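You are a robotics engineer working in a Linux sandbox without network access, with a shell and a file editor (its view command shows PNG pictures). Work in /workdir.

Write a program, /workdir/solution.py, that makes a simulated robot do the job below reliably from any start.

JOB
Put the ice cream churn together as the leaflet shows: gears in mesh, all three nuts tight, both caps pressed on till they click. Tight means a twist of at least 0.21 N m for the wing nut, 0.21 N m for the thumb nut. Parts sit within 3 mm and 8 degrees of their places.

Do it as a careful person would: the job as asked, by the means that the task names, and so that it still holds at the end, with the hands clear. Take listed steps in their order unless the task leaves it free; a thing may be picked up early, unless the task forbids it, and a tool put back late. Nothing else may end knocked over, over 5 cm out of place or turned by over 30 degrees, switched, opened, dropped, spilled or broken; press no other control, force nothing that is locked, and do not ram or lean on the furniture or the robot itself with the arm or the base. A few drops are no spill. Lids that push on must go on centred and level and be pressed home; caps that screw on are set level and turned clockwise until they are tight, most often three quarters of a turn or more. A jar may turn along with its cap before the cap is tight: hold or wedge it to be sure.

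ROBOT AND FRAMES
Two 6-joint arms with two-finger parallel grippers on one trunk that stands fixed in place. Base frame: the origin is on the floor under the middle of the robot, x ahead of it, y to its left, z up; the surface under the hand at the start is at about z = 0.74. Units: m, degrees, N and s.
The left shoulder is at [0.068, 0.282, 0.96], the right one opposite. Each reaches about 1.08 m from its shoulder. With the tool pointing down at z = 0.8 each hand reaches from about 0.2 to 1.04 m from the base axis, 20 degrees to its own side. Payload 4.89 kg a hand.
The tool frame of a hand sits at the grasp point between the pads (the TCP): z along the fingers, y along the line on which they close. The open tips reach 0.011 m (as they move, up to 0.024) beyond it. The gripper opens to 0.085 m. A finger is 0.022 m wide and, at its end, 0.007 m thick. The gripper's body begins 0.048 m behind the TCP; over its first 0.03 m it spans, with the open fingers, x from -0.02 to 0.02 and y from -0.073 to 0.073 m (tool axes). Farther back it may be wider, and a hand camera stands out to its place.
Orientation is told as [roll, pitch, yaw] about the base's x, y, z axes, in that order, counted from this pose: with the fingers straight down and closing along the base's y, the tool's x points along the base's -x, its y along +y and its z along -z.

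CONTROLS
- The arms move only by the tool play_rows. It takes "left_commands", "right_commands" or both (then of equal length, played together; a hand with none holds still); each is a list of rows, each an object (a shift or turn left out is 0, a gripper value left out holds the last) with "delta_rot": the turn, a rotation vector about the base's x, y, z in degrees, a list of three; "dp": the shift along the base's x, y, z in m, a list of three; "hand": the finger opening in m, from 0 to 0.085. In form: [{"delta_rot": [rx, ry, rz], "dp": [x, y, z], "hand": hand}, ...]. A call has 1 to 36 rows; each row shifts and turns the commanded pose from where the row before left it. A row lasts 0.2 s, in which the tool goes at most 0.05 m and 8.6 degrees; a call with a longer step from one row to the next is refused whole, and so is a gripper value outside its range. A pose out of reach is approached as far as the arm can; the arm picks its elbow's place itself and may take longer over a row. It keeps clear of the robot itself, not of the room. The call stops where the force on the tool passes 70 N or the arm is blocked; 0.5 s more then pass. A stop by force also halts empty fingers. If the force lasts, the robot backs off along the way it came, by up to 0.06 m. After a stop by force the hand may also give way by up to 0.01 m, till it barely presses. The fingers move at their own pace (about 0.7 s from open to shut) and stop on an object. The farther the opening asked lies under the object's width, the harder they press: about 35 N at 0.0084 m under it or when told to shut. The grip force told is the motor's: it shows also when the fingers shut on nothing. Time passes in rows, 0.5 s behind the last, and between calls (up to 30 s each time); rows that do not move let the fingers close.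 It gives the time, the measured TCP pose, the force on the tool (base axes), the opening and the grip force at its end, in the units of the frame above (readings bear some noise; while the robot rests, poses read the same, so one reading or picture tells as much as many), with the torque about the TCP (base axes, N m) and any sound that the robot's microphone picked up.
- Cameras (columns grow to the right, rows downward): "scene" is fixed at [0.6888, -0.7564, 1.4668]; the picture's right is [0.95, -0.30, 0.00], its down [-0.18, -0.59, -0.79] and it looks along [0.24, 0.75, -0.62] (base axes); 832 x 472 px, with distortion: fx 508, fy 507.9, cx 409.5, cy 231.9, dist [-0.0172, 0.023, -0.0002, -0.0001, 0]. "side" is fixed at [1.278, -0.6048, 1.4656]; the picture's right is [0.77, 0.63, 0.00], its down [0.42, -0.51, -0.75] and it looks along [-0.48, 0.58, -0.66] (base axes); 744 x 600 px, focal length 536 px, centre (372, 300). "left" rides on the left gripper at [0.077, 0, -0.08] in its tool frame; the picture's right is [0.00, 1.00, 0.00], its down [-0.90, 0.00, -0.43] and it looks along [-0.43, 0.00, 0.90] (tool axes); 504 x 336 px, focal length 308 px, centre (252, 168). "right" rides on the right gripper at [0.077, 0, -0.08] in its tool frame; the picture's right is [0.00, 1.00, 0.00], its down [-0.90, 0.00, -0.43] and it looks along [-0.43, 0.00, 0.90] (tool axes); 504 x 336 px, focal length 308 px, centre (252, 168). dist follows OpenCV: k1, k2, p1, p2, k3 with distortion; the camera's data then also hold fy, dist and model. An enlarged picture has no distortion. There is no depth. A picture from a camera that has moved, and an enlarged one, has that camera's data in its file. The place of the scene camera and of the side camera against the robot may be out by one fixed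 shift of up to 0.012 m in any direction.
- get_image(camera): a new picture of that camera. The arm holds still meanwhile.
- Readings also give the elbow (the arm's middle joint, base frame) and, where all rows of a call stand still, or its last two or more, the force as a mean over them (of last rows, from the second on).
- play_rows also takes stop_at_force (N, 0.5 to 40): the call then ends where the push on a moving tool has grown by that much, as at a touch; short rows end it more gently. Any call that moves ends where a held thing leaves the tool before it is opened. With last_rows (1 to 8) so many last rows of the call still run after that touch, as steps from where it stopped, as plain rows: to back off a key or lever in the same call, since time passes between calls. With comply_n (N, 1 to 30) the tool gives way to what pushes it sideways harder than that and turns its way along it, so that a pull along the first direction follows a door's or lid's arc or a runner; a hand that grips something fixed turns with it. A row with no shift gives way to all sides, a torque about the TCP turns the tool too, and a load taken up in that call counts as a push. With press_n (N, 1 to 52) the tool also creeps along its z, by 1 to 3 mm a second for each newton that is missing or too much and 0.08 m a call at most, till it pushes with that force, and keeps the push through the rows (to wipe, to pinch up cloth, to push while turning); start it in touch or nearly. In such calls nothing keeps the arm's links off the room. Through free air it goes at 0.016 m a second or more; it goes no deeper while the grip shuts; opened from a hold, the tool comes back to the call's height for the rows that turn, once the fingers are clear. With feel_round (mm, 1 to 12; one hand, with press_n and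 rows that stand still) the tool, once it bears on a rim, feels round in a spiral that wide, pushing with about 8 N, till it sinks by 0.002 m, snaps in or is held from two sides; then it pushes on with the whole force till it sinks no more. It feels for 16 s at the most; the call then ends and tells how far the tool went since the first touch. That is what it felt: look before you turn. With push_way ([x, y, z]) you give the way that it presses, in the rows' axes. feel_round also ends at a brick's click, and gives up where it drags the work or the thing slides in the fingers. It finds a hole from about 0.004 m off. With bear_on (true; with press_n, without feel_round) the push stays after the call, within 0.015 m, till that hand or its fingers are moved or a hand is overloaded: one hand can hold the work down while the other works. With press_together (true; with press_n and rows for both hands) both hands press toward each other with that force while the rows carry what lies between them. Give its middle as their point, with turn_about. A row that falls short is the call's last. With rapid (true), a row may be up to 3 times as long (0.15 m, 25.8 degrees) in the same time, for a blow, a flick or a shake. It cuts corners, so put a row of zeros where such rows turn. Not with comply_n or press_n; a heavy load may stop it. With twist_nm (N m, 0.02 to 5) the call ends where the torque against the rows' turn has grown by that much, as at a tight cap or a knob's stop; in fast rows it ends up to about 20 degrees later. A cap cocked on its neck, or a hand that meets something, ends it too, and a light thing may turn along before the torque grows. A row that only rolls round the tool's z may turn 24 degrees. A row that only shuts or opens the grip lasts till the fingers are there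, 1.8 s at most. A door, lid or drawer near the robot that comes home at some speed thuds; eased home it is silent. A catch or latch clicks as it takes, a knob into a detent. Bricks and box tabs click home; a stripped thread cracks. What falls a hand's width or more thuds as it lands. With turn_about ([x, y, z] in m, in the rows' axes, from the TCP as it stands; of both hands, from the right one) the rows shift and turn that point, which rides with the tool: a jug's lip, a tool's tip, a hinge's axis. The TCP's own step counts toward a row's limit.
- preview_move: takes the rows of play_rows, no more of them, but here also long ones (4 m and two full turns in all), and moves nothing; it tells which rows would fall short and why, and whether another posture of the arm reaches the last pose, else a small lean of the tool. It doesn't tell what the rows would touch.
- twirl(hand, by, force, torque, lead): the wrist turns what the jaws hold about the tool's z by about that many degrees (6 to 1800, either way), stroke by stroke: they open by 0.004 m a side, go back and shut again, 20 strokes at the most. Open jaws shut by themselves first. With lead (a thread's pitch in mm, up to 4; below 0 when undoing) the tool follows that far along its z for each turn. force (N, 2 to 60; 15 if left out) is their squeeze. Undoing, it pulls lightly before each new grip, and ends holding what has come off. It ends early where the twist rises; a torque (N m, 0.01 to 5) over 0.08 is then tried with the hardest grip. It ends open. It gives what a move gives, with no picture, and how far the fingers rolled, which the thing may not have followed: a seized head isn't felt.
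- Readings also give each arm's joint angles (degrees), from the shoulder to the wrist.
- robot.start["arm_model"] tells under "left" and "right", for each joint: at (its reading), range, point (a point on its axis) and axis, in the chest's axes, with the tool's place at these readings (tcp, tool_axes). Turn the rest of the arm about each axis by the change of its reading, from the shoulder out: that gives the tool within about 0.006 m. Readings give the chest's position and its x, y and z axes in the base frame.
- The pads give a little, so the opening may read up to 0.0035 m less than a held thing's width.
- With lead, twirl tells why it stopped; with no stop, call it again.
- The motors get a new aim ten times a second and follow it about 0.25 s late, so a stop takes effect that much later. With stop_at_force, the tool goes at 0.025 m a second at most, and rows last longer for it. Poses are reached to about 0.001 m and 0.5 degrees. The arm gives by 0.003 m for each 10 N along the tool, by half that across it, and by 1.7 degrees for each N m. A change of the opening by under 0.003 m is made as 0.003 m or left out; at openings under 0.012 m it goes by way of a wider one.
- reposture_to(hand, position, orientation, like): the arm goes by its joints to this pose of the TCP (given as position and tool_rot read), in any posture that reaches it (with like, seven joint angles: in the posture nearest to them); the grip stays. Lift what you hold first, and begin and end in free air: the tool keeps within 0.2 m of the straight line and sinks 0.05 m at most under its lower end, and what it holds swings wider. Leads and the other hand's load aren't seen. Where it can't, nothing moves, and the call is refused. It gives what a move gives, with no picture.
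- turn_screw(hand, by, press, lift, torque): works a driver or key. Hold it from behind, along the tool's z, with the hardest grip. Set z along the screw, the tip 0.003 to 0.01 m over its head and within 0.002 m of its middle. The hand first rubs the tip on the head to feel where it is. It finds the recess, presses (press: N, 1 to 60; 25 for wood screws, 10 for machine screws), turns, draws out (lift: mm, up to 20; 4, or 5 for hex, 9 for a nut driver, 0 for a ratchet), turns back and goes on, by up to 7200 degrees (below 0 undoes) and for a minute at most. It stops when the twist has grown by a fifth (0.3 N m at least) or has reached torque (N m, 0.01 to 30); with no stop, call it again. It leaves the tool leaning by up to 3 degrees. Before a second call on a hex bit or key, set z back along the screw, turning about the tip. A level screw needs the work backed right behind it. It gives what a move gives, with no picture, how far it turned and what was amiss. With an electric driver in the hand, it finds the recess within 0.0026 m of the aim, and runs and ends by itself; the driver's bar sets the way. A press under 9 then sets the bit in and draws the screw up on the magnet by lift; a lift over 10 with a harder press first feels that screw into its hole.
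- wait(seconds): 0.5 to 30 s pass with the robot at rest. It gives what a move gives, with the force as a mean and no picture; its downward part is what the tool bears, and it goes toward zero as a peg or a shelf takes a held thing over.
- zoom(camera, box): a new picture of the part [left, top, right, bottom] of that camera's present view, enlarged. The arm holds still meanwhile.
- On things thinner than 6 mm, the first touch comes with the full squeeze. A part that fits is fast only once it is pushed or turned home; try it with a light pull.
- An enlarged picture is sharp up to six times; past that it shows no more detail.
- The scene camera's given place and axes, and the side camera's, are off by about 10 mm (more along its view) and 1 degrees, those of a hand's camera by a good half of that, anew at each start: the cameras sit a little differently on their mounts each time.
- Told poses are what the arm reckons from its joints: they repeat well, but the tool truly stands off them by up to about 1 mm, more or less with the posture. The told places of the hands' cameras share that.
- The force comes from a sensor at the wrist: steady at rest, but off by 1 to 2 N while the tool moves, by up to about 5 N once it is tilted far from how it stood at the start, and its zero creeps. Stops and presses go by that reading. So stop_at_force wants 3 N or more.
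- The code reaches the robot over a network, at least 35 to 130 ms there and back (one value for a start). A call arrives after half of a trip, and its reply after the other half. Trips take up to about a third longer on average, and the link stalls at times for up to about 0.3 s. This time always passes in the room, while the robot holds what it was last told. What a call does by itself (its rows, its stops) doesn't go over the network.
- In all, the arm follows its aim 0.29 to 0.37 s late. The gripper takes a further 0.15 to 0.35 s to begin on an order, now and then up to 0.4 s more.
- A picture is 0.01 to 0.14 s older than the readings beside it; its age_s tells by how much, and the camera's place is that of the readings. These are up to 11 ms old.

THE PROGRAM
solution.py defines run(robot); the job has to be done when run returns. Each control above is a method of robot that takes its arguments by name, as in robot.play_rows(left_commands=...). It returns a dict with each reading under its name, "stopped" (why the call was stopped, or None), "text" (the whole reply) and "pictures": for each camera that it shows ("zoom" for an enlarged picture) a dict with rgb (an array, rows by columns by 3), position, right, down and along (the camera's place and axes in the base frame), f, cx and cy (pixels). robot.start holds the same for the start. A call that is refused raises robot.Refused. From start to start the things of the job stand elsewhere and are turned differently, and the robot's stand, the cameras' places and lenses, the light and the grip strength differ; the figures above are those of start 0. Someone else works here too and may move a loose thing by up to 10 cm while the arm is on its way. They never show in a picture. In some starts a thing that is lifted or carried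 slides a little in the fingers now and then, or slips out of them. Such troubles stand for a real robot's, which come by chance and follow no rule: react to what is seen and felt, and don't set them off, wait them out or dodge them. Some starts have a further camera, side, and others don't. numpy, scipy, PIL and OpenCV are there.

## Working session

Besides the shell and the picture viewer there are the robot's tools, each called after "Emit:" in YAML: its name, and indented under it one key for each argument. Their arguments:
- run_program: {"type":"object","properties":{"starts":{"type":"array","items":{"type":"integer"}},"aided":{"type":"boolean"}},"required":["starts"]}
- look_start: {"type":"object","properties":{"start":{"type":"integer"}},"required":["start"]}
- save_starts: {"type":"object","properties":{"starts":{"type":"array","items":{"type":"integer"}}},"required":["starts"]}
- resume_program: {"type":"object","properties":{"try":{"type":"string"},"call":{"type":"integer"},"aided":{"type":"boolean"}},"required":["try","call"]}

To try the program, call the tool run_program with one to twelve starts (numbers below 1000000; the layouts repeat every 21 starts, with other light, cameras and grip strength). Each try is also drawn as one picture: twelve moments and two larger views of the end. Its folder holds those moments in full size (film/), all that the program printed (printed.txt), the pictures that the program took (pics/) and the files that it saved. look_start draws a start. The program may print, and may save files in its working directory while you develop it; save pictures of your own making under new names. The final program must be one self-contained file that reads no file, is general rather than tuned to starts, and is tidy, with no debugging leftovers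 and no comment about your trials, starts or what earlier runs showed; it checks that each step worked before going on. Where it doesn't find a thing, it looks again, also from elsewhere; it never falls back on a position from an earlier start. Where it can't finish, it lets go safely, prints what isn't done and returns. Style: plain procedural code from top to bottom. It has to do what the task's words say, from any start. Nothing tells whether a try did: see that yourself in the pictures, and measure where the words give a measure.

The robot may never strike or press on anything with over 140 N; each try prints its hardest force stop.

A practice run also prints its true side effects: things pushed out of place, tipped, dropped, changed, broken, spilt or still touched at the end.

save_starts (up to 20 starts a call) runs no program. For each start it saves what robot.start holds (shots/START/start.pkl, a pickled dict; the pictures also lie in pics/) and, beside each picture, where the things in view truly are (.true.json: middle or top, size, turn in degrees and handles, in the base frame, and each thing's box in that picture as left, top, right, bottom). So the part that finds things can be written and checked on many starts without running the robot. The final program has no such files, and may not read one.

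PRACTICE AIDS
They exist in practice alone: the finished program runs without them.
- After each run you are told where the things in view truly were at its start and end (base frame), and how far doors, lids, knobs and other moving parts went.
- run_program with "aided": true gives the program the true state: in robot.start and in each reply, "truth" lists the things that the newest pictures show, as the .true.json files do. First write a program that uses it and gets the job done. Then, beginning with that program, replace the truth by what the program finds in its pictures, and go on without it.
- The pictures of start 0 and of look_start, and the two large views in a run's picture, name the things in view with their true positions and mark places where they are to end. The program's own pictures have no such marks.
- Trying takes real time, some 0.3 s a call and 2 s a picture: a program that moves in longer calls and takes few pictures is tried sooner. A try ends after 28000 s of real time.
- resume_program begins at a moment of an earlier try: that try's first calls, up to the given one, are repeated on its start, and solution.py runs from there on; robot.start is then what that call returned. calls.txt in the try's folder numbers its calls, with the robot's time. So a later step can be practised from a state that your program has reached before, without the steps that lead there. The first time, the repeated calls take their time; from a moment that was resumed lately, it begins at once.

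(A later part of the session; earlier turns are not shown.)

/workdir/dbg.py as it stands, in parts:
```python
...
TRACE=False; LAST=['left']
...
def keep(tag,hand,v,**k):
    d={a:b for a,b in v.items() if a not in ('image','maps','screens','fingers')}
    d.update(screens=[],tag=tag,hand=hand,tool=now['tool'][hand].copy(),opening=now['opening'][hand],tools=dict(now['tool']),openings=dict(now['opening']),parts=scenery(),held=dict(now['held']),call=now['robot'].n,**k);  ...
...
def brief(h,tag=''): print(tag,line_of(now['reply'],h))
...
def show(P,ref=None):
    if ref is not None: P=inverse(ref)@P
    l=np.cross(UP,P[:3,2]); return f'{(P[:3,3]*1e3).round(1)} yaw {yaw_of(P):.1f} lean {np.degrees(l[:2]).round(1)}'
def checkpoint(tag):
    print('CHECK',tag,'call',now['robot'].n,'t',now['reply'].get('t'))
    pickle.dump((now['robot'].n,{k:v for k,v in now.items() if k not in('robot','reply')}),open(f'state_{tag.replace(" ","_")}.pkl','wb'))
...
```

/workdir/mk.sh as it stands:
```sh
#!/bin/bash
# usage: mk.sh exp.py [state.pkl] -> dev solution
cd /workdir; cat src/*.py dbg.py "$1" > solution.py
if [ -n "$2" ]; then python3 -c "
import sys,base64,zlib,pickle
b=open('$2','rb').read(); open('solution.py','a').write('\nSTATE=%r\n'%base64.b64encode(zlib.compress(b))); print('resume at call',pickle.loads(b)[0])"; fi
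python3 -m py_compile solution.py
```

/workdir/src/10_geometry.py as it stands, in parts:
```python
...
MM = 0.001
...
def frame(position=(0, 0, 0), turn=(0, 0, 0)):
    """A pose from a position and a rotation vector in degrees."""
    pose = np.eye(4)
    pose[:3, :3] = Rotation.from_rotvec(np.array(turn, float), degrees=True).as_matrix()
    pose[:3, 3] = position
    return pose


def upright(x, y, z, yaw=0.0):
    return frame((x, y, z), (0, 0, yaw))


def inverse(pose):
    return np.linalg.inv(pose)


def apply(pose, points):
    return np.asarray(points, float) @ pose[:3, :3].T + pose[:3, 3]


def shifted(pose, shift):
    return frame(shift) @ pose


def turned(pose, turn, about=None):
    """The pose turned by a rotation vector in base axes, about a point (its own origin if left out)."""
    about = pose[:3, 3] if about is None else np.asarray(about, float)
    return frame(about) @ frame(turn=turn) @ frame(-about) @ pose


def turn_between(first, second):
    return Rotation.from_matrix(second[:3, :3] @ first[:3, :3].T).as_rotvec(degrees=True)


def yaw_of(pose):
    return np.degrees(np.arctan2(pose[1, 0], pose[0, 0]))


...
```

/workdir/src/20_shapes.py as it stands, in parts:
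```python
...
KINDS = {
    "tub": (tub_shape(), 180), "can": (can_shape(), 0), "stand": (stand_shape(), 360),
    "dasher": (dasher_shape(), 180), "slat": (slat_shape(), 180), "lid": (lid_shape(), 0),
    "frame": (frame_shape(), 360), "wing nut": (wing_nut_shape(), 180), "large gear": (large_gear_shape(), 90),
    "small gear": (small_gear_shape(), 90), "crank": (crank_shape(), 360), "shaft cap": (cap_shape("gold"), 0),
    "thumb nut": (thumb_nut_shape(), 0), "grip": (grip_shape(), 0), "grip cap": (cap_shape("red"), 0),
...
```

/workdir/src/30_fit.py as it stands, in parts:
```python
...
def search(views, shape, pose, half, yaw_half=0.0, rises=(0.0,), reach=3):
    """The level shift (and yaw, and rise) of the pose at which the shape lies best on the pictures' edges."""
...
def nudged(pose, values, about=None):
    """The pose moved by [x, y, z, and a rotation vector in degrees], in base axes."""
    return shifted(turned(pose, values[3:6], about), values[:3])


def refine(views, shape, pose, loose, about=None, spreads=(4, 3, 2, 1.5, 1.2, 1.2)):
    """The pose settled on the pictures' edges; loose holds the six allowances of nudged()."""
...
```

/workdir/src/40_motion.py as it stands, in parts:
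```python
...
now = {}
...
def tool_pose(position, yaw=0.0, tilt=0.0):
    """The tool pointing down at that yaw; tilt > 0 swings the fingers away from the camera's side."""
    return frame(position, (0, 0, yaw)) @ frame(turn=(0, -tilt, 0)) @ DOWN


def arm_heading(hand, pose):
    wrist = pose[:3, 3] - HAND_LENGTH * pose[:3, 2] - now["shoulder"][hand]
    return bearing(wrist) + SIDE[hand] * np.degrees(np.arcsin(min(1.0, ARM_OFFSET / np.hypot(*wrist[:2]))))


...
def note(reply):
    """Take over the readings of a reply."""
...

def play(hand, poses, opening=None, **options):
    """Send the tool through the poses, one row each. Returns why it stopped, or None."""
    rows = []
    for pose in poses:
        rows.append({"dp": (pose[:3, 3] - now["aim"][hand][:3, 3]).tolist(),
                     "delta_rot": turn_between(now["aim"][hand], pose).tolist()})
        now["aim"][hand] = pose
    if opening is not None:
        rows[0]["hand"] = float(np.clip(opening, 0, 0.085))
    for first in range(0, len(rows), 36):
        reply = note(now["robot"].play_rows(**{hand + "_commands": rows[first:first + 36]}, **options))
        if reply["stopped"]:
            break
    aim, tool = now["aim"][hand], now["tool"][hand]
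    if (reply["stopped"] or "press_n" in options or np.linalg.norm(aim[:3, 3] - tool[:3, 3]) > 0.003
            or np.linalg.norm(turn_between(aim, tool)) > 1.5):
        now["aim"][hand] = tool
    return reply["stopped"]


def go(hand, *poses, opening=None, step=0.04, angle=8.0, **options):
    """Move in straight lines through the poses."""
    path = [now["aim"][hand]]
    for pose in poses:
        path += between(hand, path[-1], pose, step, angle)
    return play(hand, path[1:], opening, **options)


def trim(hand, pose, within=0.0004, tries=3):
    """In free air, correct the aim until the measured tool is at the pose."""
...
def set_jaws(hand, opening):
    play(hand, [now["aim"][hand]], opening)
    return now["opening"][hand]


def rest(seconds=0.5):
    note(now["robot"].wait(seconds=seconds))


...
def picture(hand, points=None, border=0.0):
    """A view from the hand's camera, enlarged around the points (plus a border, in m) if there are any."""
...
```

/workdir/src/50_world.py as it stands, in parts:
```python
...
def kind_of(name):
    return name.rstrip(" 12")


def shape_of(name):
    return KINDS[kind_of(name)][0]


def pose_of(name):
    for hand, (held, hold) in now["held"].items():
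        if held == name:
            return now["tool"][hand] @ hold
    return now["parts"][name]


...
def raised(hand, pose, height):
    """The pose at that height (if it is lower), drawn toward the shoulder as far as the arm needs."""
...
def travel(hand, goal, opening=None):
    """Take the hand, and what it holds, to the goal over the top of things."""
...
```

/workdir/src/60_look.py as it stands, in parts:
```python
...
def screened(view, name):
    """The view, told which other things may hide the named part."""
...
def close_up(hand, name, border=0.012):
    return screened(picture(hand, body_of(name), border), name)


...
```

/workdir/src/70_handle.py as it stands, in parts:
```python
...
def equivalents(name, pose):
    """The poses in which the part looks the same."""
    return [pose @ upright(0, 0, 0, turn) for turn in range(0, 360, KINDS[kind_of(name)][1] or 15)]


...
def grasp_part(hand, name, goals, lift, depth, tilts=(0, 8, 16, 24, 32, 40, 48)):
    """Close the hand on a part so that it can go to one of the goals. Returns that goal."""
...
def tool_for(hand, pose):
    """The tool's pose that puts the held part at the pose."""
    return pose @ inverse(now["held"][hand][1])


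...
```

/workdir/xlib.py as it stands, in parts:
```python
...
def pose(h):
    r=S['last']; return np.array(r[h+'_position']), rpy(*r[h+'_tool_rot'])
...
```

View /workdir/v/a.png

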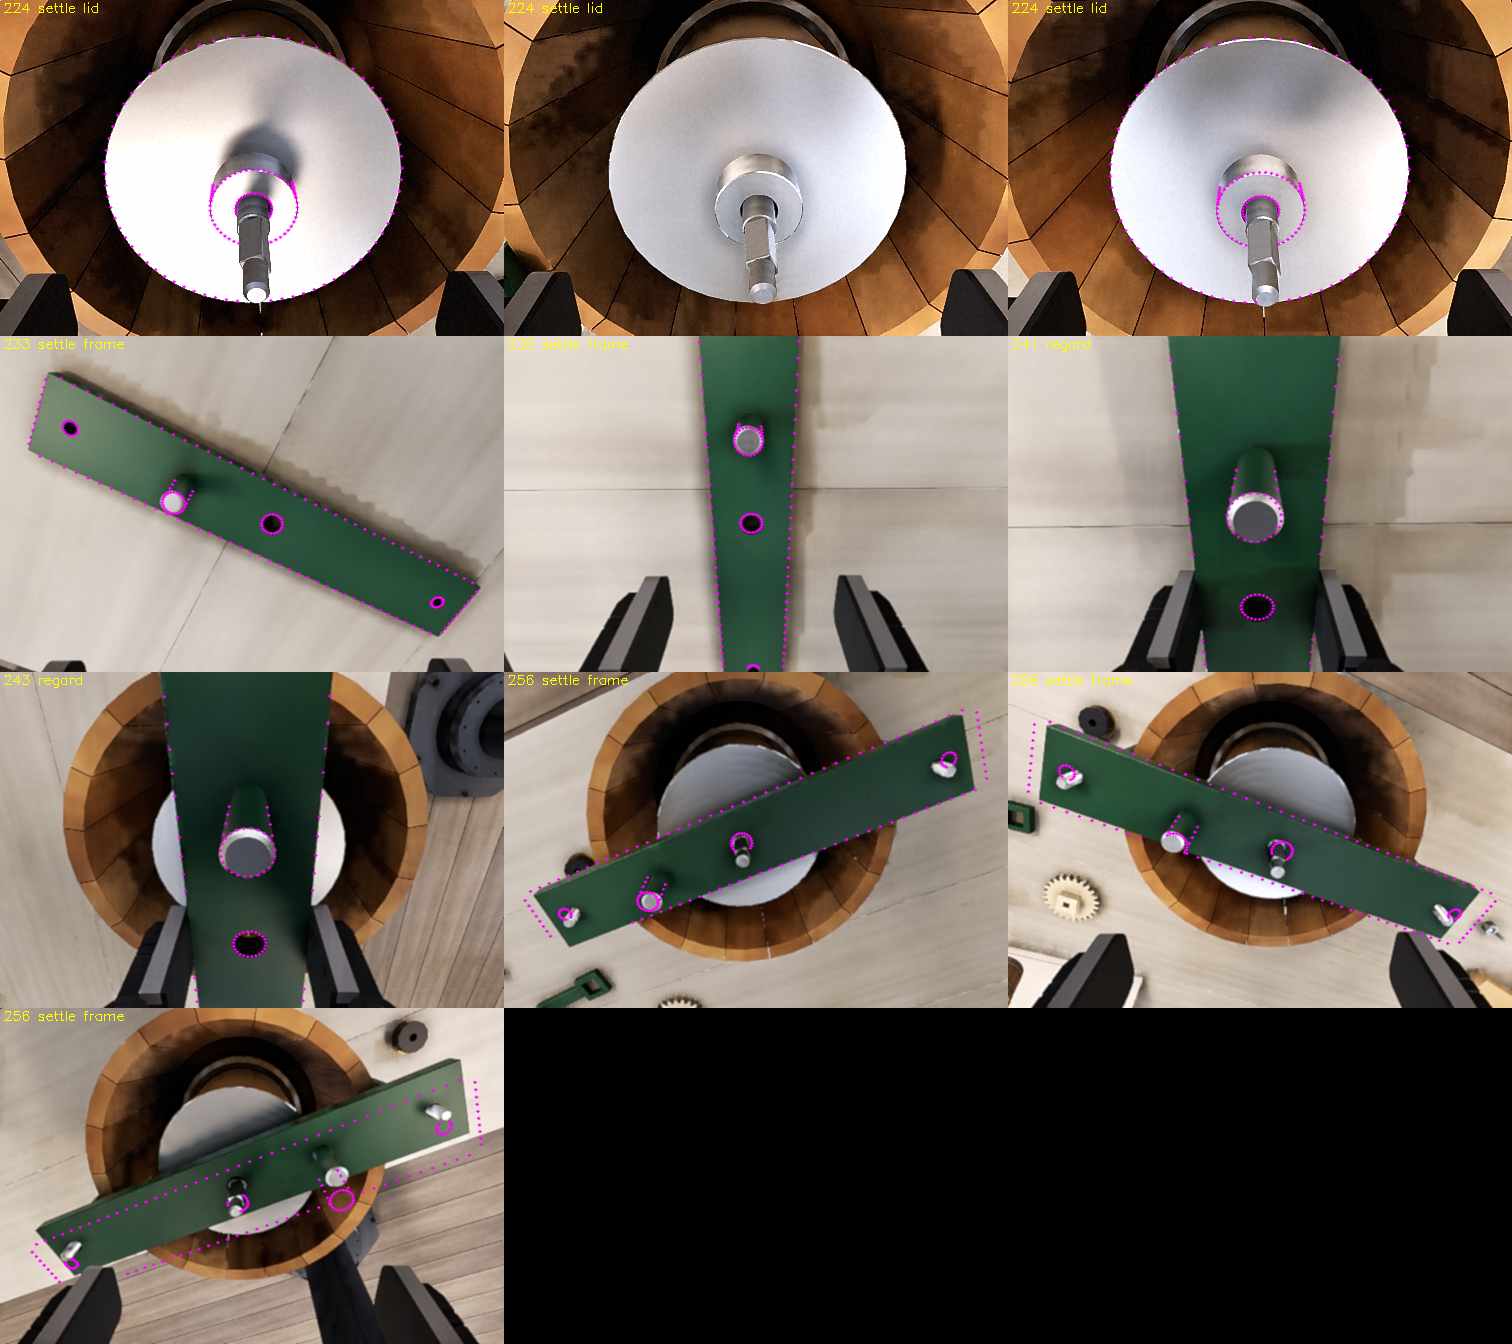

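```bash
cd /workdir && cat > xl.py <<'E'
def insert(h,goal,depth,over=.004,force=4,past=.004):
    n=now['held'][h][0]
    travel(h,tool_for(h,shifted(goal,(0,0,depth+over))))
    trim(h,tool_for(h,shifted(goal,(0,0,depth+over)))); keep('wide',h,close_up(h,n,.015))
    go(h,tool_for(h,shifted(goal,(0,0,-past))),stop_at_force=force); print('left',n,show(pose_of(n),goal))
def take(h,n,goal,lift,depth,**k):
    goal=grasp_part(h,n,equivalents(n,goal),lift,depth,**k); brief(h,'grasped')
    name,hold=now['held'][h]; v=close_up(h,n,.006)
    p,s=refine([v],shape_of(n),pose_of(n),(.001,.001,0,0,0,2*bool(KINDS[kind_of(n)][1]))); print('  base',round(s,2),show(p,pose_of(n))); keep('base',h,v,name=n,pose=p)
    now['held'][h]=(n,inverse(now['tool'][h])@p)
    go(h,shifted(now['aim'][h],(0,0,lift)),step=.01); return goal
def sight(h,n,local,radius=.012,turns=(-100,0,100)):
    P=apply(pose_of(n),np.array(local)*MM); V=[]
    for t in turns:
        T=tool_pose(P+(0,0,.05),arm_heading(h,tool_pose(P))+t)
        travel(h,raised(h,T,0),.085); V.append(screened(picture(h,[P],radius),n))
    p,_=search(V,shape_of(n),pose_of(n),.002); p,s=refine(V,shape_of(n),p,(.002,.002,.001,0,0,0)); print('  sight',n,round(s,2),show(p,pose_of(n)))
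    for v in V: keep('sight',h,v,name=n,pose=p)
    now['parts'][n]=p
E
cat > e.py <<'E'
def main():
    h='left'; tub=pose_of('tub'); now['parts']['frame']=tub@frame((0,0,.15))
    sight(h,'tub',(-110,0,167)); tub=pose_of('tub')
    goal=take(h,'wing nut 1',tub@frame((-.110,0,.160)),.02,.015,tilts=(0,))
    checkpoint('nut held')
    insert(h,goal,.012)
    checkpoint('nut on')
    keep('wide',h,close_up(h,'wing nut 1',.01))
    for k in range(3):
        T=now['aim'][h]
        play(h,[turned(T,(0,0,-15*i)) for i in range(1,5)],press_n=4,twist_nm=.25); print('   ',show(pose_of('wing nut 1'),tub))
    keep('wide',h,close_up(h,'wing nut 1',.01))
E
cat xl.py e.py > exp.py; ./mk.sh exp.py runs/014_start0/state_frame.pkl
```

```text
resume at call 256
```

Emit:
resume_program:
  try: "014_start0"
  call: 256

```text
start 0: the program ran to its end; ended at 494 s after 26 calls; force stops 0; side effects: churn nut1 is still touched; picture: runs/015_start0/film.png
truly, at the start (base frame, m): churn tub middle [0.899, 0.031, 0.826], turned -92.0 degrees; cream can middle [0.916, 0.267, 0.799], turned -94.0 degrees; dasher middle [0.944, 0.412, 0.84], turned -102.0 degrees; scraper slat middle [0.891, 0.449, 0.793], turned -102.0 degrees; scraper slat middle [0.881, 0.4, 0.793], turned -102.0 degrees; can lid middle [0.751, 0.243, 0.752], turned -78.0 degrees; gear frame middle [0.72, 0.021, 0.761], turned -92.0 degrees; large gear middle [0.938, -0.15, 0.749], turned -91.0 degrees; small gear middle [0.973, -0.256, 0.768], turned -89.0 degrees; crank arm middle [0.857, -0.249, 0.768], turned -84.0 degrees; crank grip middle [0.92, -0.323, 0.758], turned -104.0 degrees; wing nut middle [0.781, 0.344, 0.75], turned -104.0 degrees; wing nut middle [0.791, 0.452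, 0.75], turned -74.0 degrees; shaft cap middle [0.909, -0.272, 0.747], turned -94.0 degrees; thumb nut middle [0.726, -0.157, 0.748], turned -100.0 degrees; grip cap middle [0.799, -0.312, 0.747], turned -125.0 degrees
truly, at the end (base frame, m): churn tub middle [0.717, 0.013, 0.826], turned -90.0 degrees; cream can middle [0.716, 0.013, 0.811], turned -123.0 degrees; dasher middle [0.715, 0.013, 0.842], turned -92.0 degrees; scraper slat middle [0.716, 0.045, 0.815], turned 88.0 degrees; scraper slat middle [0.714, -0.019, 0.815], turned -92.0 degrees; can lid middle [0.715, 0.013, 0.877], turned -154.0 degrees; gear frame middle [0.716, 0.013, 0.911], turned -90.0 degrees; large gear middle [0.938, -0.15, 0.749], turned -91.0 degrees; small gear middle [0.973, -0.256, 0.768], turned -89.0 degrees; crank arm middle [0.857, -0.249, 0.768], turned -84.0 degrees; crank grip middle [0.92, -0.323, 0.758], turned -104.0 degrees; wing nut middle [0.716, 0.123, 0.915], turned -8.0 degrees; wing nut middle [0.791, 0.452, 0.75], turned -74.0 degrees; shaft cap middle [0.909, -0.272, 0.747], turned -94.0 degrees; thumb nut middle [0.726, -0.157, 0.748], turned -100.0 degrees; grip cap middle [0.799, -0.312, 0.747], turned -125.0 degrees
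  sight tub 0.54 [-0.6  1.   0. ] yaw 0.0 lean [0. 0.]
  settle wing nut 1 0.78 [781.6 345.4 739.3] yaw 76.2 lean [0. 0.] moved [0.  0.2 0. ]
  settle wing nut 1 0.82 [781.6 344.9 739.7] yaw 75.7 lean [0. 0.] moved [-0.  -0.5  0.4]
grasped l 480.2 [0.7812, 0.3447, 0.7648] [-0.1, 0.0, 75.9] F [0.7, -0.4, 0.0] T [0.06, 0.11, -0.01] op 0.0161 34.7 
  base 0.81 [0.2 0.2 0. ] yaw 0.5 lean [ 0. -0.]
CHECK nut held call 273 t 481.6
  #277 play_rows {'stop_at_force': 4} l 490.4 [0.7163, 0.1242, 0.9307] [0.1, -0.1, -90.1] F [0.4, -0.4, 0.4] T [0.07, 0.11, -0.01] op 0.0161 34.8 stopped in row 1 (left hand): the force on the tool changed by as much as w
left wing nut 1 [0.1 0.3 6.7] yaw -0.3 lean [ 0.2 -0.1]
CHECK nut on call 277 t 490.4
  #279 play_rows {'press_n': 4, 'twist_nm': 0.25} l 492.1 [0.7164, 0.124, 0.9305] [-0.1, 0.1, -149.7] F [0.4, -0.7, 2.5] T [0.1, 0.12, 0.04] op 0.0161 34.9 
    [-110.1    0.   166.5] yaw -59.9 lean [0.1 0. ]
  #280 play_rows {'press_n': 4, 'twist_nm': 0.25} l 493.4 [0.7163, 0.1238, 0.9303] [-0.4, 0.2, 171.0] F [0.6, 1.5, 2.9] T [0.06, 0.1, 0.04] op 0.0161 34.8  left hand out of reach, approached as far as the arm can: row 3 (row 3: joint 6 at its end (1 is at the shoulder); short by 0.0 m and 5.0 degrees)
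    [-110.3    0.   166.3] yaw -99.2 lean [0.2 0.3]
  #281 play_rows {'press_n': 4, 'twist_nm': 0.25} l 494.3 [0.7163, 0.1238, 0.9303] [-0.4, 0.2, 170.9] F [1.2, 2.2, 3.1] T [-0.01, 0.16, 0.02] op 0.0161 34.9  left hand out of reach, approached as far as the arm can: row 1 (row 1: joint 6 at its end (1 is at the shoulder); short by 0.0 m and 15.0 degrees)
    [-110.3    0.   166.3] yaw -99.3 lean [0.2 0.3]
```

```bash
cd /workdir && cat > e.py <<'E'
def main():
    h='left'; tub=pose_of('tub'); n='wing nut 1'; z0=now['tool'][h][2,3]
    T=now['aim'][h]; base=T.copy()
    def at(a,z): 
        P=turned(base,(0,0,a)); P[2,3]=z; return P
    for k in range(16):
        z=now['tool'][h][2,3]
        set_jaws(h,.042); zo=now['tool'][h][2,3]
        play(h,[at(a,z) for a in np.arange(1,10)*20]); set_jaws(h,0); brief(h,f'shut {k}')
        s=play(h,[at(180-a,z) for a in np.arange(1,13)*15],press_n=3,twist_nm=.12); print('   z',round((now['tool'][h][2,3]-z0)*1e3,2))
        if s: break
    checkpoint('seated')
    for k in range(12):
        play(h,[turned(now['aim'][h],(0,0,-2))]+[turned(now['aim'][h],(0,0,-2))]*2); brief(h,'step')
        if abs(now['torque'][h][2])>.4: break
    keep('wide',h,close_up(h,n,.01))
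E
cat xl.py e.py > exp.py; ./mk.sh exp.py runs/015_start0/state_nut_on.pkl
```

```text
resume at call 277
```

Emit:
resume_program:
  try: "015_start0"
  call: 277

```text
start 0: the program ran to its end; ended at 553 s after 33 calls; force stops 0; side effects: churn frame is still touched; churn nut1 is still touched; picture: runs/016_start0/film.png
truly, at the start (base frame, m): churn tub middle [0.899, 0.031, 0.826], turned -92.0 degrees; cream can middle [0.916, 0.267, 0.799], turned -94.0 degrees; dasher middle [0.944, 0.412, 0.84], turned -102.0 degrees; scraper slat middle [0.891, 0.449, 0.793], turned -102.0 degrees; scraper slat middle [0.881, 0.4, 0.793], turned -102.0 degrees; can lid middle [0.751, 0.243, 0.752], turned -78.0 degrees; gear frame middle [0.72, 0.021, 0.761], turned -92.0 degrees; large gear middle [0.938, -0.15, 0.749], turned -91.0 degrees; small gear middle [0.973, -0.256, 0.768], turned -89.0 degrees; crank arm middle [0.857, -0.249, 0.768], turned -84.0 degrees; crank grip middle [0.92, -0.323, 0.758], turned -104.0 degrees; wing nut middle [0.781, 0.344, 0.75], turned -104.0 degrees; wing nut middle [0.791, 0.452, 0.75], turned -74.0 degrees; shaft cap middle [0.909, -0.272, 0.747], turned -94.0 degrees; thumb nut middle [0.726, -0.157, 0.748], turned -100.0 degrees; grip cap middle [0.799, -0.312, 0.747], turned -125.0 degrees
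truly, at the end (base frame, m): churn tub middle [0.716, 0.015, 0.826], turned -90.0 degrees; cream can middle [0.715, 0.015, 0.811], turned -123.0 degrees; dasher middle [0.715, 0.014, 0.842], turned -92.0 degrees; can lid middle [0.715, 0.014, 0.877], turned -154.0 degrees; gear frame middle [0.715, 0.014, 0.911], turned -90.0 degrees; large gear middle [0.938, -0.15, 0.749], turned -91.0 degrees; small gear middle [0.973, -0.256, 0.768], turned -89.0 degrees; crank arm middle [0.857, -0.249, 0.768], turned -84.0 degrees; crank grip middle [0.92, -0.323, 0.758], turned -104.0 degrees; wing nut middle [0.715, 0.125, 0.913], turned 0.0 degrees; wing nut middle [0.791, 0.452, 0.75], turned -74.0 degrees; shaft cap middle [0.909, -0.272, 0.747], turned -94.0 degrees; thumb nut middle [0.726, -0.157, 0.748], turned -100.0 degrees; grip cap middle [0.799, -0.312, 0.747], turned -125.0 degrees; drying block middle [0.915, 0.418, 0.752], turned -102.0 degrees
.9] F [-0.2, -0.3, 0.4] T [0.07, 0.1, -0.01] op 0.0161 35.3 
  #285 play_rows {'press_n': 3, 'twist_nm': 0.12} l 507.3 [0.7161, 0.1236, 0.9287] [0.3, -0.3, -90.3] F [-0.5, -3.1, 3.1] T [0.08, 0.1, 0.03] op 0.0161 35.0 
   z -2.0
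shut 2 l 512.8 [0.7169, 0.1255, 0.9279] [0.2, 0.3, 90.3] F [1.2, -0.5, -0.2] T [0.09, 0.14, -0.01] op 0.0161 35.0 
  #289 play_rows {'press_n': 3, 'twist_nm': 0.12} l 516.7 [0.7168, 0.1235, 0.9275] [0.2, -0.2, -90.0] F [2.5, -6.1, 2.1] T [-0.15, 0.19, 0.02] op 0.0161 35.1 
   z -3.2
shut 3 l 523.3 [0.7159, 0.126, 0.9262] [0.0, 0.4, 90.2] F [0.9, -0.1, 0.0] T [0.08, -0.01, -0.05] op 0.0161 34.4 
  #293 play_rows {'press_n': 3, 'twist_nm': 0.12} l 528.0 [0.7161, 0.1239, 0.9257] [-0.1, 0.1, -90.0] F [-1.8, -4.4, 2.3] T [-0.1, 0.09, 0.02] op 0.0161 35.0 
   z -5.0
shut 4 l 534.7 [0.7164, 0.1266, 0.9245] [0.0, 0.1, 90.1] F [-0.1, 0.1, 0.9] T [0.04, 0.02, -0.04] op 0.0161 35.0 
  #297 play_rows {'press_n': 3, 'twist_nm': 0.12} l 537.1 [0.7169, 0.1261, 0.9244] [0.0, 0.0, 23.6] F [1.1, -0.3, 0.5] T [0.02, 0.05, -0.06] op 0.0161 34.5 stopped in row 5 (left hand): the torque grew by the amount asked; the comm
   z -6.3
CHECK seated call 297 t 537.1
step l 538.4 [0.7169, 0.126, 0.9244] [0.0, 0.0, 21.7] F [0.5, -0.6, 0.2] T [0.07, 0.05, 0.06] op 0.0161 35.0 
step l 539.8 [0.7169, 0.126, 0.9244] [0.0, 0.0, 19.8] F [0.3, -0.9, 0.2] T [0.12, 0.05, 0.06] op 0.0161 34.5 
step l 541.1 [0.7169, 0.126, 0.9244] [0.0, 0.0, 17.9] F [0.4, -0.8, 0.3] T [0.11, 0.06, 0.06] op 0.0161 34.8 
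step l 542.4 [0.7169, 0.126, 0.9244] [0.0, 0.0, 16.0] F [0.3, -0.9, 0.5] T [0.1, 0.04, 0.06] op 0.0161 35.4 
step l 543.7 [0.7169, 0.1259, 0.9244] [0.0, 0.0, 14.0] F [0.4, -0.9, 0.1] T [0.1, 0.06, 0.05] op 0.0161 34.5 
step l 545.0 [0.7169, 0.1259, 0.9243] [0.0, 0.0, 12.1] F [0.3, -0.9, 0.0] T [0.12, 0.04, 0.05] op 0.0161 34.5 
step l 546.3 [0.7169, 0.1259, 0.9243] [0.0, 0.0, 10.0] F [0.6, -0.5, 0.0] T [0.04, 0.1, 0.05] op 0.0161 34.8 
step l 547.6 [0.7169, 0.1258, 0.9243] [0.0, 0.0, 8.0] F [0.4, -0.8, 0.0] T [0.08, 0.07, 0.07] op 0.0161 35.0 
step l 548.9 [0.7169, 0.1258, 0.9243] [0.0, 0.0, 6.0] F [0.9, -0.8, 0.0] T [0.08, 0.13, 0.05] op 0.0161 34.7 
step l 550.2 [0.7169, 0.1258, 0.9243] [0.0, 0.0, 3.9] F [0.6, -0.6, 0.3] T [0.08, 0.1, 0.07] op 0.0161 34.9 
step l 551.5 [0.7169, 0.1257, 0.9243] [0.0, 0.0, 1.9] F [0.4, -0.6, 0.1] T [0.1, 0.08, 0.07] op 0.0161 34.7 
step l 552.8 [0.7169, 0.1257, 0.9243] [0.0, 0.0, 0.0] F [0.7, -0.6, -0.2] T [0.07, 0.1, 0.07] op 0.0161 35.2
```

```bash
cd /workdir && cut -c1-260 runs/016_start0/printed.txt | sed 's/play_rows.*} //' | head -40
```

```text
shut 0 l 495.8 [0.7157, 0.1244, 0.9309] [-0.2, 0.1, 90.2] F [-1.8, 1.1, 0.5] T [0.04, 0.09, -0.02] op 0.0161 35.0 
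  #281 l 498.9 [0.7159, 0.1239, 0.93] [-0.3, -0.1, -90.0] F [0.6, -3.0, 2.8] T [0.08, 0.18, 0.02] op 0.0161 34.6 
   z -0.7
shut 1 l 504.2 [0.7163, 0.1251, 0.9292] [0.4, 0.0, 89.9] F [-0.2, -0.3, 0.4] T [0.07, 0.1, -0.01] op 0.0161 35.3 
  #285 l 507.3 [0.7161, 0.1236, 0.9287] [0.3, -0.3, -90.3] F [-0.5, -3.1, 3.1] T [0.08, 0.1, 0.03] op 0.0161 35.0 
   z -2.0
shut 2 l 512.8 [0.7169, 0.1255, 0.9279] [0.2, 0.3, 90.3] F [1.2, -0.5, -0.2] T [0.09, 0.14, -0.01] op 0.0161 35.0 
  #289 l 516.7 [0.7168, 0.1235, 0.9275] [0.2, -0.2, -90.0] F [2.5, -6.1, 2.1] T [-0.15, 0.19, 0.02] op 0.0161 35.1 
   z -3.2
shut 3 l 523.3 [0.7159, 0.126, 0.9262] [0.0, 0.4, 90.2] F [0.9, -0.1, 0.0] T [0.08, -0.01, -0.05] op 0.0161 34.4 
  #293 l 528.0 [0.7161, 0.1239, 0.9257] [-0.1, 0.1, -90.0] F [-1.8, -4.4, 2.3] T [-0.1, 0.09, 0.02] op 0.0161 35.0 
   z -5.0
shut 4 l 534.7 [0.7164, 0.1266, 0.9245] [0.0, 0.1, 90.1] F [-0.1, 0.1, 0.9] T [0.04, 0.02, -0.04] op 0.0161 35.0 
  #297 l 537.1 [0.7169, 0.1261, 0.9244] [0.0, 0.0, 23.6] F [1.1, -0.3, 0.5] T [0.02, 0.05, -0.06] op 0.0161 34.5 stopped in row 5 (left hand): the torque grew by the amount asked; the comm
   z -6.3
CHECK seated call 297 t 537.1
step l 538.4 [0.7169, 0.126, 0.9244] [0.0, 0.0, 21.7] F [0.5, -0.6, 0.2] T [0.07, 0.05, 0.06] op 0.0161 35.0 
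step l 539.8 [0.7169, 0.126, 0.9244] [0.0, 0.0, 19.8] F [0.3, -0.9, 0.2] T [0.12, 0.05, 0.06] op 0.0161 34.5 
step l 541.1 [0.7169, 0.126, 0.9244] [0.0, 0.0, 17.9] F [0.4, -0.8, 0.3] T [0.11, 0.06, 0.06] op 0.0161 34.8 
step l 542.4 [0.7169, 0.126, 0.9244] [0.0, 0.0, 16.0] F [0.3, -0.9, 0.5] T [0.1, 0.04, 0.06] op 0.0161 35.4 
step l 543.7 [0.7169, 0.1259, 0.9244] [0.0, 0.0, 14.0] F [0.4, -0.9, 0.1] T [0.1, 0.06, 0.05] op 0.0161 34.5 
step l 545.0 [0.7169, 0.1259, 0.9243] [0.0, 0.0, 12.1] F [0.3, -0.9, 0.0] T [0.12, 0.04, 0.05] op 0.0161 34.5 
step l 546.3 [0.7169, 0.1259, 0.9243] [0.0, 0.0, 10.0] F [0.6, -0.5, 0.0] T [0.04, 0.1, 0.05] op 0.0161 34.8 
step l 547.6 [0.7169, 0.1258, 0.9243] [0.0, 0.0, 8.0] F [0.4, -0.8, 0.0] T [0.08, 0.07, 0.07] op 0.0161 35.0 
step l 548.9 [0.7169, 0.1258, 0.9243] [0.0, 0.0, 6.0] F [0.9, -0.8, 0.0] T [0.08, 0.13, 0.05] op 0.0161 34.7 
step l 550.2 [0.7169, 0.1258, 0.9243] [0.0, 0.0, 3.9] F [0.6, -0.6, 0.3] T [0.08, 0.1, 0.07] op 0.0161 34.9 
step l 551.5 [0.7169, 0.1257, 0.9243] [0.0, 0.0, 1.9] F [0.4, -0.6, 0.1] T [0.1, 0.08, 0.07] op 0.0161 34.7 
step l 552.8 [0.7169, 0.1257, 0.9243] [0.0, 0.0, 0.0] F [0.7, -0.6, -0.2] T [0.07, 0.1, 0.07] op 0.0161 35.2 
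```

```bash
cd /workdir && python3 - <<'E'
p='/workdir/src/40_motion.py'; s=open(p).read()
old=s[s.index('def play('):s.index('def go(')]
new='''def play(hand, poses, opening=None, **options):
    """Send the tool through the poses, one row each. Returns why it stopped, or None."""
    path = [now["aim"][hand], *poses]
    rows = [{"dp": (end[:3, 3] - start[:3, 3]).tolist(), "delta_rot": turn_between(start, end).tolist()}
            for start, end in zip(path, poses)]
    if opening is not None:
        rows[0]["hand"] = float(np.clip(opening, 0, 0.085))
    for first in range(0, len(rows), 36):
        stopped = note(now["robot"].play_rows(**{hand + "_commands": rows[first:first + 36]}, **options))["stopped"]
        if stopped:
            break
    aim, tool = path[-1], now["tool"][hand]
    if stopped:
        passed = [nudged(start, share * np.append(row["dp"], row["delta_rot"]))
                  for start, row in zip(path, rows) for share in np.linspace(0, 1, 81)]
        aim = min(passed, key=lambda pose: np.linalg.norm(pose[:3] - tool[:3], axis=0) @ (0.02, 0.02, 0.02, 1))
    if "press_n" in options:
        way = np.array(options.get("push_way", tool[:3, 2]))
        aim = shifted(aim, way * (way @ (tool - aim)[:3, 3]))
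    astray = np.linalg.norm((aim - tool)[:3, 3]) > 0.004 or np.linalg.norm(turn_between(aim, tool)) > 2.5
    now["aim"][hand] = tool if astray or "feel_round" in options else aim
    return stopped


'''
s=s.replace(old,new); open(p,'w').write(s)
E
cat > e.py <<'E'
def main():
    h='left'; tub=pose_of('tub'); n='wing nut 1'
    nut=pose_of(n); nut=upright(*nut[:3,3],yaw_of(nut)); z0=nut[2,3]; done=0
    def at(a,d): return tool_for(h,shifted(turned(nut,(0,0,a)),(0,0,-d/360*.00125)))
    for k in range(16):
        set_jaws(h,.042)
        play(h,[at(a,done) for a in np.arange(1,10)*20]); trim(h,at(180,done)); set_jaws(h,0)
        st=15 if k<8 else 4
        s=play(h,[at(180-a,done+a) for a in np.arange(1,180/st+1)*st],twist_nm=.16); done+=180; print('   z',show(pose_of(n),tub))
        if s: break
    checkpoint('seated')
    for k in range(25):
        play(h,[turned(now['aim'][h],(0,0,-2))]*3); brief(h,'step')
        if abs(now['torque'][h][2])>.45: break
    keep('wide',h,close_up(h,n,.01))
E
cat xl.py e.py > exp.py; ./mk.sh exp.py runs/015_start0/state_nut_on.pkl
```

```text
resume at call 277
```

Emit:
resume_program:
  try: "015_start0"
  call: 277

```text
start 0: the program ran to its end; ended at 693 s after 99 calls; force stops 0; side effects: churn frame is still touched; churn nut1 is still touched; picture: runs/017_start0/film.png
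truly, at the start (base frame, m): churn tub middle [0.899, 0.031, 0.826], turned -92.0 degrees; cream can middle [0.916, 0.267, 0.799], turned -94.0 degrees; dasher middle [0.944, 0.412, 0.84], turned -102.0 degrees; scraper slat middle [0.891, 0.449, 0.793], turned -102.0 degrees; scraper slat middle [0.881, 0.4, 0.793], turned -102.0 degrees; can lid middle [0.751, 0.243, 0.752], turned -78.0 degrees; gear frame middle [0.72, 0.021, 0.761], turned -92.0 degrees; large gear middle [0.938, -0.15, 0.749], turned -91.0 degrees; small gear middle [0.973, -0.256, 0.768], turned -89.0 degrees; crank arm middle [0.857, -0.249, 0.768], turned -84.0 degrees; crank grip middle [0.92, -0.323, 0.758], turned -104.0 degrees; wing nut middle [0.781, 0.344, 0.75], turned -104.0 degrees; wing nut middle [0.791, 0.452, 0.75], turned -74.0 degrees; shaft cap middle [0.909, -0.272, 0.747], turned -94.0 degrees; thumb nut middle [0.726, -0.157, 0.748], turned -100.0 degrees; grip cap middle [0.799, -0.312, 0.747], turned -125.0 degrees
truly, at the end (base frame, m): churn tub middle [0.717, 0.013, 0.826], turned -90.0 degrees; cream can middle [0.716, 0.013, 0.811], turned -123.0 degrees; dasher middle [0.715, 0.013, 0.842], turned -92.0 degrees; can lid middle [0.716, 0.013, 0.877], turned -154.0 degrees; gear frame middle [0.716, 0.013, 0.911], turned -90.0 degrees; large gear middle [0.938, -0.15, 0.749], turned -91.0 degrees; small gear middle [0.973, -0.256, 0.768], turned -89.0 degrees; crank arm middle [0.857, -0.249, 0.768], turned -84.0 degrees; crank grip middle [0.92, -0.323, 0.758], turned -104.0 degrees; wing nut middle [0.716, 0.123, 0.909], turned 63.0 degrees; wing nut middle [0.791, 0.452, 0.75], turned -74.0 degrees; shaft cap middle [0.909, -0.272, 0.747], turned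 -94.0 degrees; thumb nut middle [0.726, -0.157, 0.748], turned -100.0 degrees; grip cap middle [0.799, -0.312, 0.747], turned -125.0 degrees; drying block middle [0.915, 0.418, 0.752], turned -102.0 degrees
6.4 [0.7157, 0.1235, 0.9247] [0.0, 0.0, 73.4] F [0.7, -0.8, 0.6] T [0.13, 0.03, -0.12] op 0.0161 34.7 stopped in row 5 (left hand): the torque grew by the amount asked; the comm
   z [-110.1   -0.   160.7] yaw 163.2 lean [-0.1  0. ]
CHECK seated call 355 t 666.4
step l 667.9 [0.7157, 0.1236, 0.9247] [0.0, 0.0, 71.7] F [0.2, -0.1, -0.2] T [0.01, -0.01, 0.11] op 0.0161 34.5 
step l 669.2 [0.7157, 0.1236, 0.9247] [0.0, 0.0, 69.7] F [1.0, -0.6, -1.2] T [0.05, -0.03, 0.09] op 0.0161 34.7 
step l 670.5 [0.7157, 0.1236, 0.9247] [0.0, 0.0, 67.7] F [-0.2, -0.4, 0.2] T [0.09, 0.07, 0.04] op 0.0161 35.1 
step l 671.8 [0.7157, 0.1236, 0.9247] [0.0, 0.0, 65.8] F [-0.3, -0.4, -0.4] T [0.1, -0.08, 0.06] op 0.0161 34.7 
step l 673.1 [0.7156, 0.1236, 0.9247] [0.0, 0.0, 63.9] F [-0.1, -0.5, -0.7] T [0.05, -0.07, 0.07] op 0.0161 34.2 
step l 674.4 [0.7156, 0.1237, 0.9247] [0.0, 0.0, 61.6] F [0.6, -0.2, -1.1] T [0.08, -0.04, 0.06] op 0.0161 34.8 
step l 675.8 [0.7156, 0.1238, 0.9247] [0.0, 0.0, 59.7] F [0.0, 0.6, -0.1] T [-0.02, -0.05, 0.11] op 0.0161 34.8 
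step l 677.1 [0.7157, 0.1239, 0.9247] [0.0, 0.0, 58.0] F [-0.5, 0.3, 0.5] T [0.04, 0.02, 0.21] op 0.0161 35.3 
step l 678.5 [0.7157, 0.1239, 0.9247] [0.0, 0.0, 55.8] F [0.4, -0.6, 0.4] T [0.19, 0.14, 0.2] op 0.0161 34.9 
step l 679.8 [0.7157, 0.1239, 0.9247] [0.0, 0.0, 54.1] F [-0.8, -0.4, 0.9] T [0.17, 0.0, 0.22] op 0.0161 34.7 
step l 681.1 [0.7157, 0.1239, 0.9247] [0.0, 0.0, 51.9] F [-0.1, -0.1, 0.7] T [0.03, 0.09, 0.25] op 0.0161 35.4 
step l 682.5 [0.7157, 0.124, 0.9247] [0.0, 0.0, 50.1] F [-0.3, -0.2, 0.8] T [0.07, 0.05, 0.3] op 0.0161 35.1 
step l 683.8 [0.7158, 0.124, 0.9247] [0.0, 0.1, 47.8] F [0.0, 0.0, 0.1] T [0.04, -0.1, 0.26] op 0.0161 34.9 
step l 685.1 [0.7158, 0.124, 0.9247] [0.0, 0.1, 46.1] F [-0.1, 0.0, 0.1] T [-0.07, -0.05, 0.35] op 0.0161 35.1 
step l 686.4 [0.7158, 0.124, 0.9247] [0.0, 0.0, 44.2] F [0.2, -0.1, -0.2] T [-0.19, 0.05, 0.3] op 0.0161 35.3 
step l 687.7 [0.7158, 0.124, 0.9247] [0.0, 0.0, 42.3] F [0.1, -0.4, 0.1] T [0.11, -0.02, 0.37] op 0.0161 34.6 
step l 689.0 [0.7159, 0.1241, 0.9247] [0.0, 0.0, 40.1] F [-0.2, -1.3, -0.3] T [0.19, -0.06, 0.29] op 0.0161 34.6 
step l 690.3 [0.7161, 0.124, 0.9247] [0.0, 0.0, 38.3] F [1.1, 2.5, -0.4] T [-0.12, -0.08, 0.44] op 0.0161 34.5 
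step l 691.6 [0.7164, 0.1237, 0.9246] [0.1, -0.1, 36.4] F [2.1, 2.0, -0.3] T [0.21, -0.01, 0.45] op 0.0161 34.5 
step l 692.9 [0.7163, 0.1237, 0.9246] [0.0, -0.2, 34.3] F [4.2, 1.2, 0.2] T [0.02, 0.1, 0.48] op 0.0161 34.6
```

```bash
cd /workdir && cut -c1-200 runs/017_start0/printed.txt | sed 's/play_rows.*} //' | head -26
```

```text
  #281 l 498.9 [0.7165, 0.1249, 0.9298] [-0.2, 0.1, -89.9] F [3.0, 2.5, 2.0] T [0.09, 0.23, 0.02] op 0.0161 34.6 
   z [-110.6    0.4  165.8] yaw -0.1 lean [-0.1  0.1]
  #288 l 511.1 [0.7165, 0.1255, 0.9294] [-0.2, 0.1, -90.5] F [1.7, 5.1, -0.3] T [0.08, 0.06, 0.02] op 0.0161 35.1 
   z [-111.2    0.4  165.4] yaw -0.7 lean [-0.1  0.1]
  #295 l 522.8 [0.7174, 0.1249, 0.9293] [-0.3, -0.1, -90.1] F [1.2, 0.0, 2.9] T [0.07, 0.04, 0.03] op 0.0161 35.0 
   z [-110.5    1.2  165.3] yaw -0.3 lean [-0.2 -0.1]
  #302 l 534.7 [0.7162, 0.1255, 0.9282] [-0.1, 0.3, -90.2] F [0.9, 2.2, 2.5] T [0.2, 0.03, 0.02] op 0.0161 34.9 
   z [-111.3    0.1  164.2] yaw -0.4 lean [0.  0.3]
  #309 l 546.9 [0.7171, 0.1255, 0.9276] [-0.3, 0.3, -90.2] F [2.5, 3.7, -0.4] T [0.09, 0.13, 0.01] op 0.0161 34.6 
   z [-111.3    1.   163.6] yaw -0.4 lean [-0.2  0.3]
  #314 l 556.7 [0.7168, 0.1249, 0.9276] [-0.3, 0.0, -90.4] F [1.7, 2.3, 1.7] T [0.1, 0.1, 0.02] op 0.0161 34.7 
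   z [-110.6    0.6  163.6] yaw -0.6 lean [-0.2  0. ]
  #318 l 565.7 [0.7174, 0.1255, 0.9259] [-0.1, 0.2, -90.6] F [0.9, 4.8, 0.3] T [0.11, -0.02, 0.03] op 0.0161 34.8 
   z [-111.3    1.3  161.9] yaw -0.8 lean [0.  0.2]
  #322 l 574.8 [0.7169, 0.1256, 0.9252] [0.0, 0.3, -90.7] F [1.3, 4.3, 1.7] T [0.15, 0.17, 0.01] op 0.0161 35.4 
   z [-111.4    0.9  161.2] yaw -0.9 lean [0.1 0.3]
  #328 l 590.9 [0.7158, 0.1253, 0.925] [-0.1, 0.0, -54.1] F [0.6, 6.5, 0.9] T [0.29, -0.03, 0.04] op 0.0161 35.1 
  #329 l 593.4 [0.7164, 0.1253, 0.9248] [-0.2, 0.2, -90.1] F [-0.4, 4.2, 0.2] T [0.23, -0.11, 0.03] op 0.0161 34.8 
   z [-111.1    0.3  160.8] yaw -0.3 lean [-0.1  0.2]
  #334 l 608.6 [0.7169, 0.1246, 0.9246] [-0.2, 0.1, -54.4] F [-0.2, 4.2, 0.3] T [0.1, 0.03, 0.01] op 0.0161 34.6 
  #335 l 611.1 [0.7167, 0.1245, 0.9246] [-0.1, 0.2, -90.4] F [0.5, 4.7, -0.1] T [0.07, 0.04, 0.02] op 0.0161 34.8 
   z [-110.3    0.6  160.6] yaw -0.6 lean [0.  0.2]
  #341 l 630.2 [0.716, 0.1241, 0.9245] [0.0, 0.1, -53.7] F [1.0, 2.4, 0.2] T [0.09, 0.04, 0.02] op 0.0161 34.5 
  #342 l 633.1 [0.7164, 0.1241, 0.9245] [-0.1, 0.3, -89.8] F [0.1, 2.7, 0.4] T [0.05, 0.04, 0.05] op 0.0161 34.9 
   z [-109.9    0.3  160.5] yaw -0.0 lean [0.  0.3]
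  #349 l 653.7 [0.7165, 0.1244, 0.9245] [-0.1, -0.1, -54.5] F [0.5, 2.6, 2.6] T [0.06, 0.04, 0.04] op 0.0161 34.6 
```

```bash
cd /workdir && cat > e.py <<'E'
def main():
    global TRACE
    h='left'; tub=pose_of('tub'); n='wing nut 1'
    print('aim',show(now['aim'][h]))
    play(h,[turned(now['aim'][h],(0,0,-3*i)) for i in range(1,11)])
    for k in range(12):
        play(h,[turned(now['aim'][h],(0,0,-2.5))]*4); brief(h,'step')
        if abs(now['torque'][h][2])>1.3: break
    set_jaws(h,.042); rest(); brief(h,'open')
    go(h,shifted(now['aim'][h],(0,0,.04))); rest(); brief(h,'up');print('aim',show(now['aim'][h]))
    P=apply(tub,(-.075,0,.16)); go(h,tool_pose(P+(0,0,.04),0),opening=0); rest(); brief(h,'up');print('aim',show(now['aim'][h]))
    go(h,tool_pose(P+(0,0,.015),0),stop_at_force=3); print('aim',show(now['aim'][h]))
    for k in range(6):
        play(h,[shifted(now['aim'][h],(0,0,-.0005))]*4); brief(h,'push'); print('aim',show(now['aim'][h]))
E
cat xl.py e.py > exp.py; ./mk.sh exp.py runs/017_start0/state_seated.pkl; cut -c1-200 runs/017_start0/printed.txt | sed 's/play_rows.*} //' | sed -n 26,34p
```

```text
resume at call 355
  #349 l 653.7 [0.7165, 0.1244, 0.9245] [-0.1, -0.1, -54.5] F [0.5, 2.6, 2.6] T [0.06, 0.04, 0.04] op 0.0161 34.6 
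  #350 l 656.7 [0.7168, 0.1244, 0.9245] [-0.1, 0.1, -90.2] F [-0.5, 2.5, 2.1] T [0.06, -0.13, 0.08] op 0.0161 34.6 
   z [-110.1    0.7  160.5] yaw -0.4 lean [0.  0.1]
  #355 l 666.4 [0.7157, 0.1235, 0.9247] [0.0, 0.0, 73.4] F [0.7, -0.8, 0.6] T [0.13, 0.03, -0.12] op 0.0161 34.7 stopped in row 5 (left hand): the torque grew by the amoun
   z [-110.1   -0.   160.7] yaw 163.2 lean [-0.1  0. ]
CHECK seated call 355 t 666.4
step l 667.9 [0.7157, 0.1236, 0.9247] [0.0, 0.0, 71.7] F [0.2, -0.1, -0.2] T [0.01, -0.01, 0.11] op 0.0161 34.5 
step l 669.2 [0.7157, 0.1236, 0.9247] [0.0, 0.0, 69.7] F [1.0, -0.6, -1.2] T [0.05, -0.03, 0.09] op 0.0161 34.7 
step l 670.5 [0.7157, 0.1236, 0.9247] [0.0, 0.0, 67.7] F [-0.2, -0.4, 0.2] T [0.09, 0.07, 0.04] op 0.0161 35.1 
```

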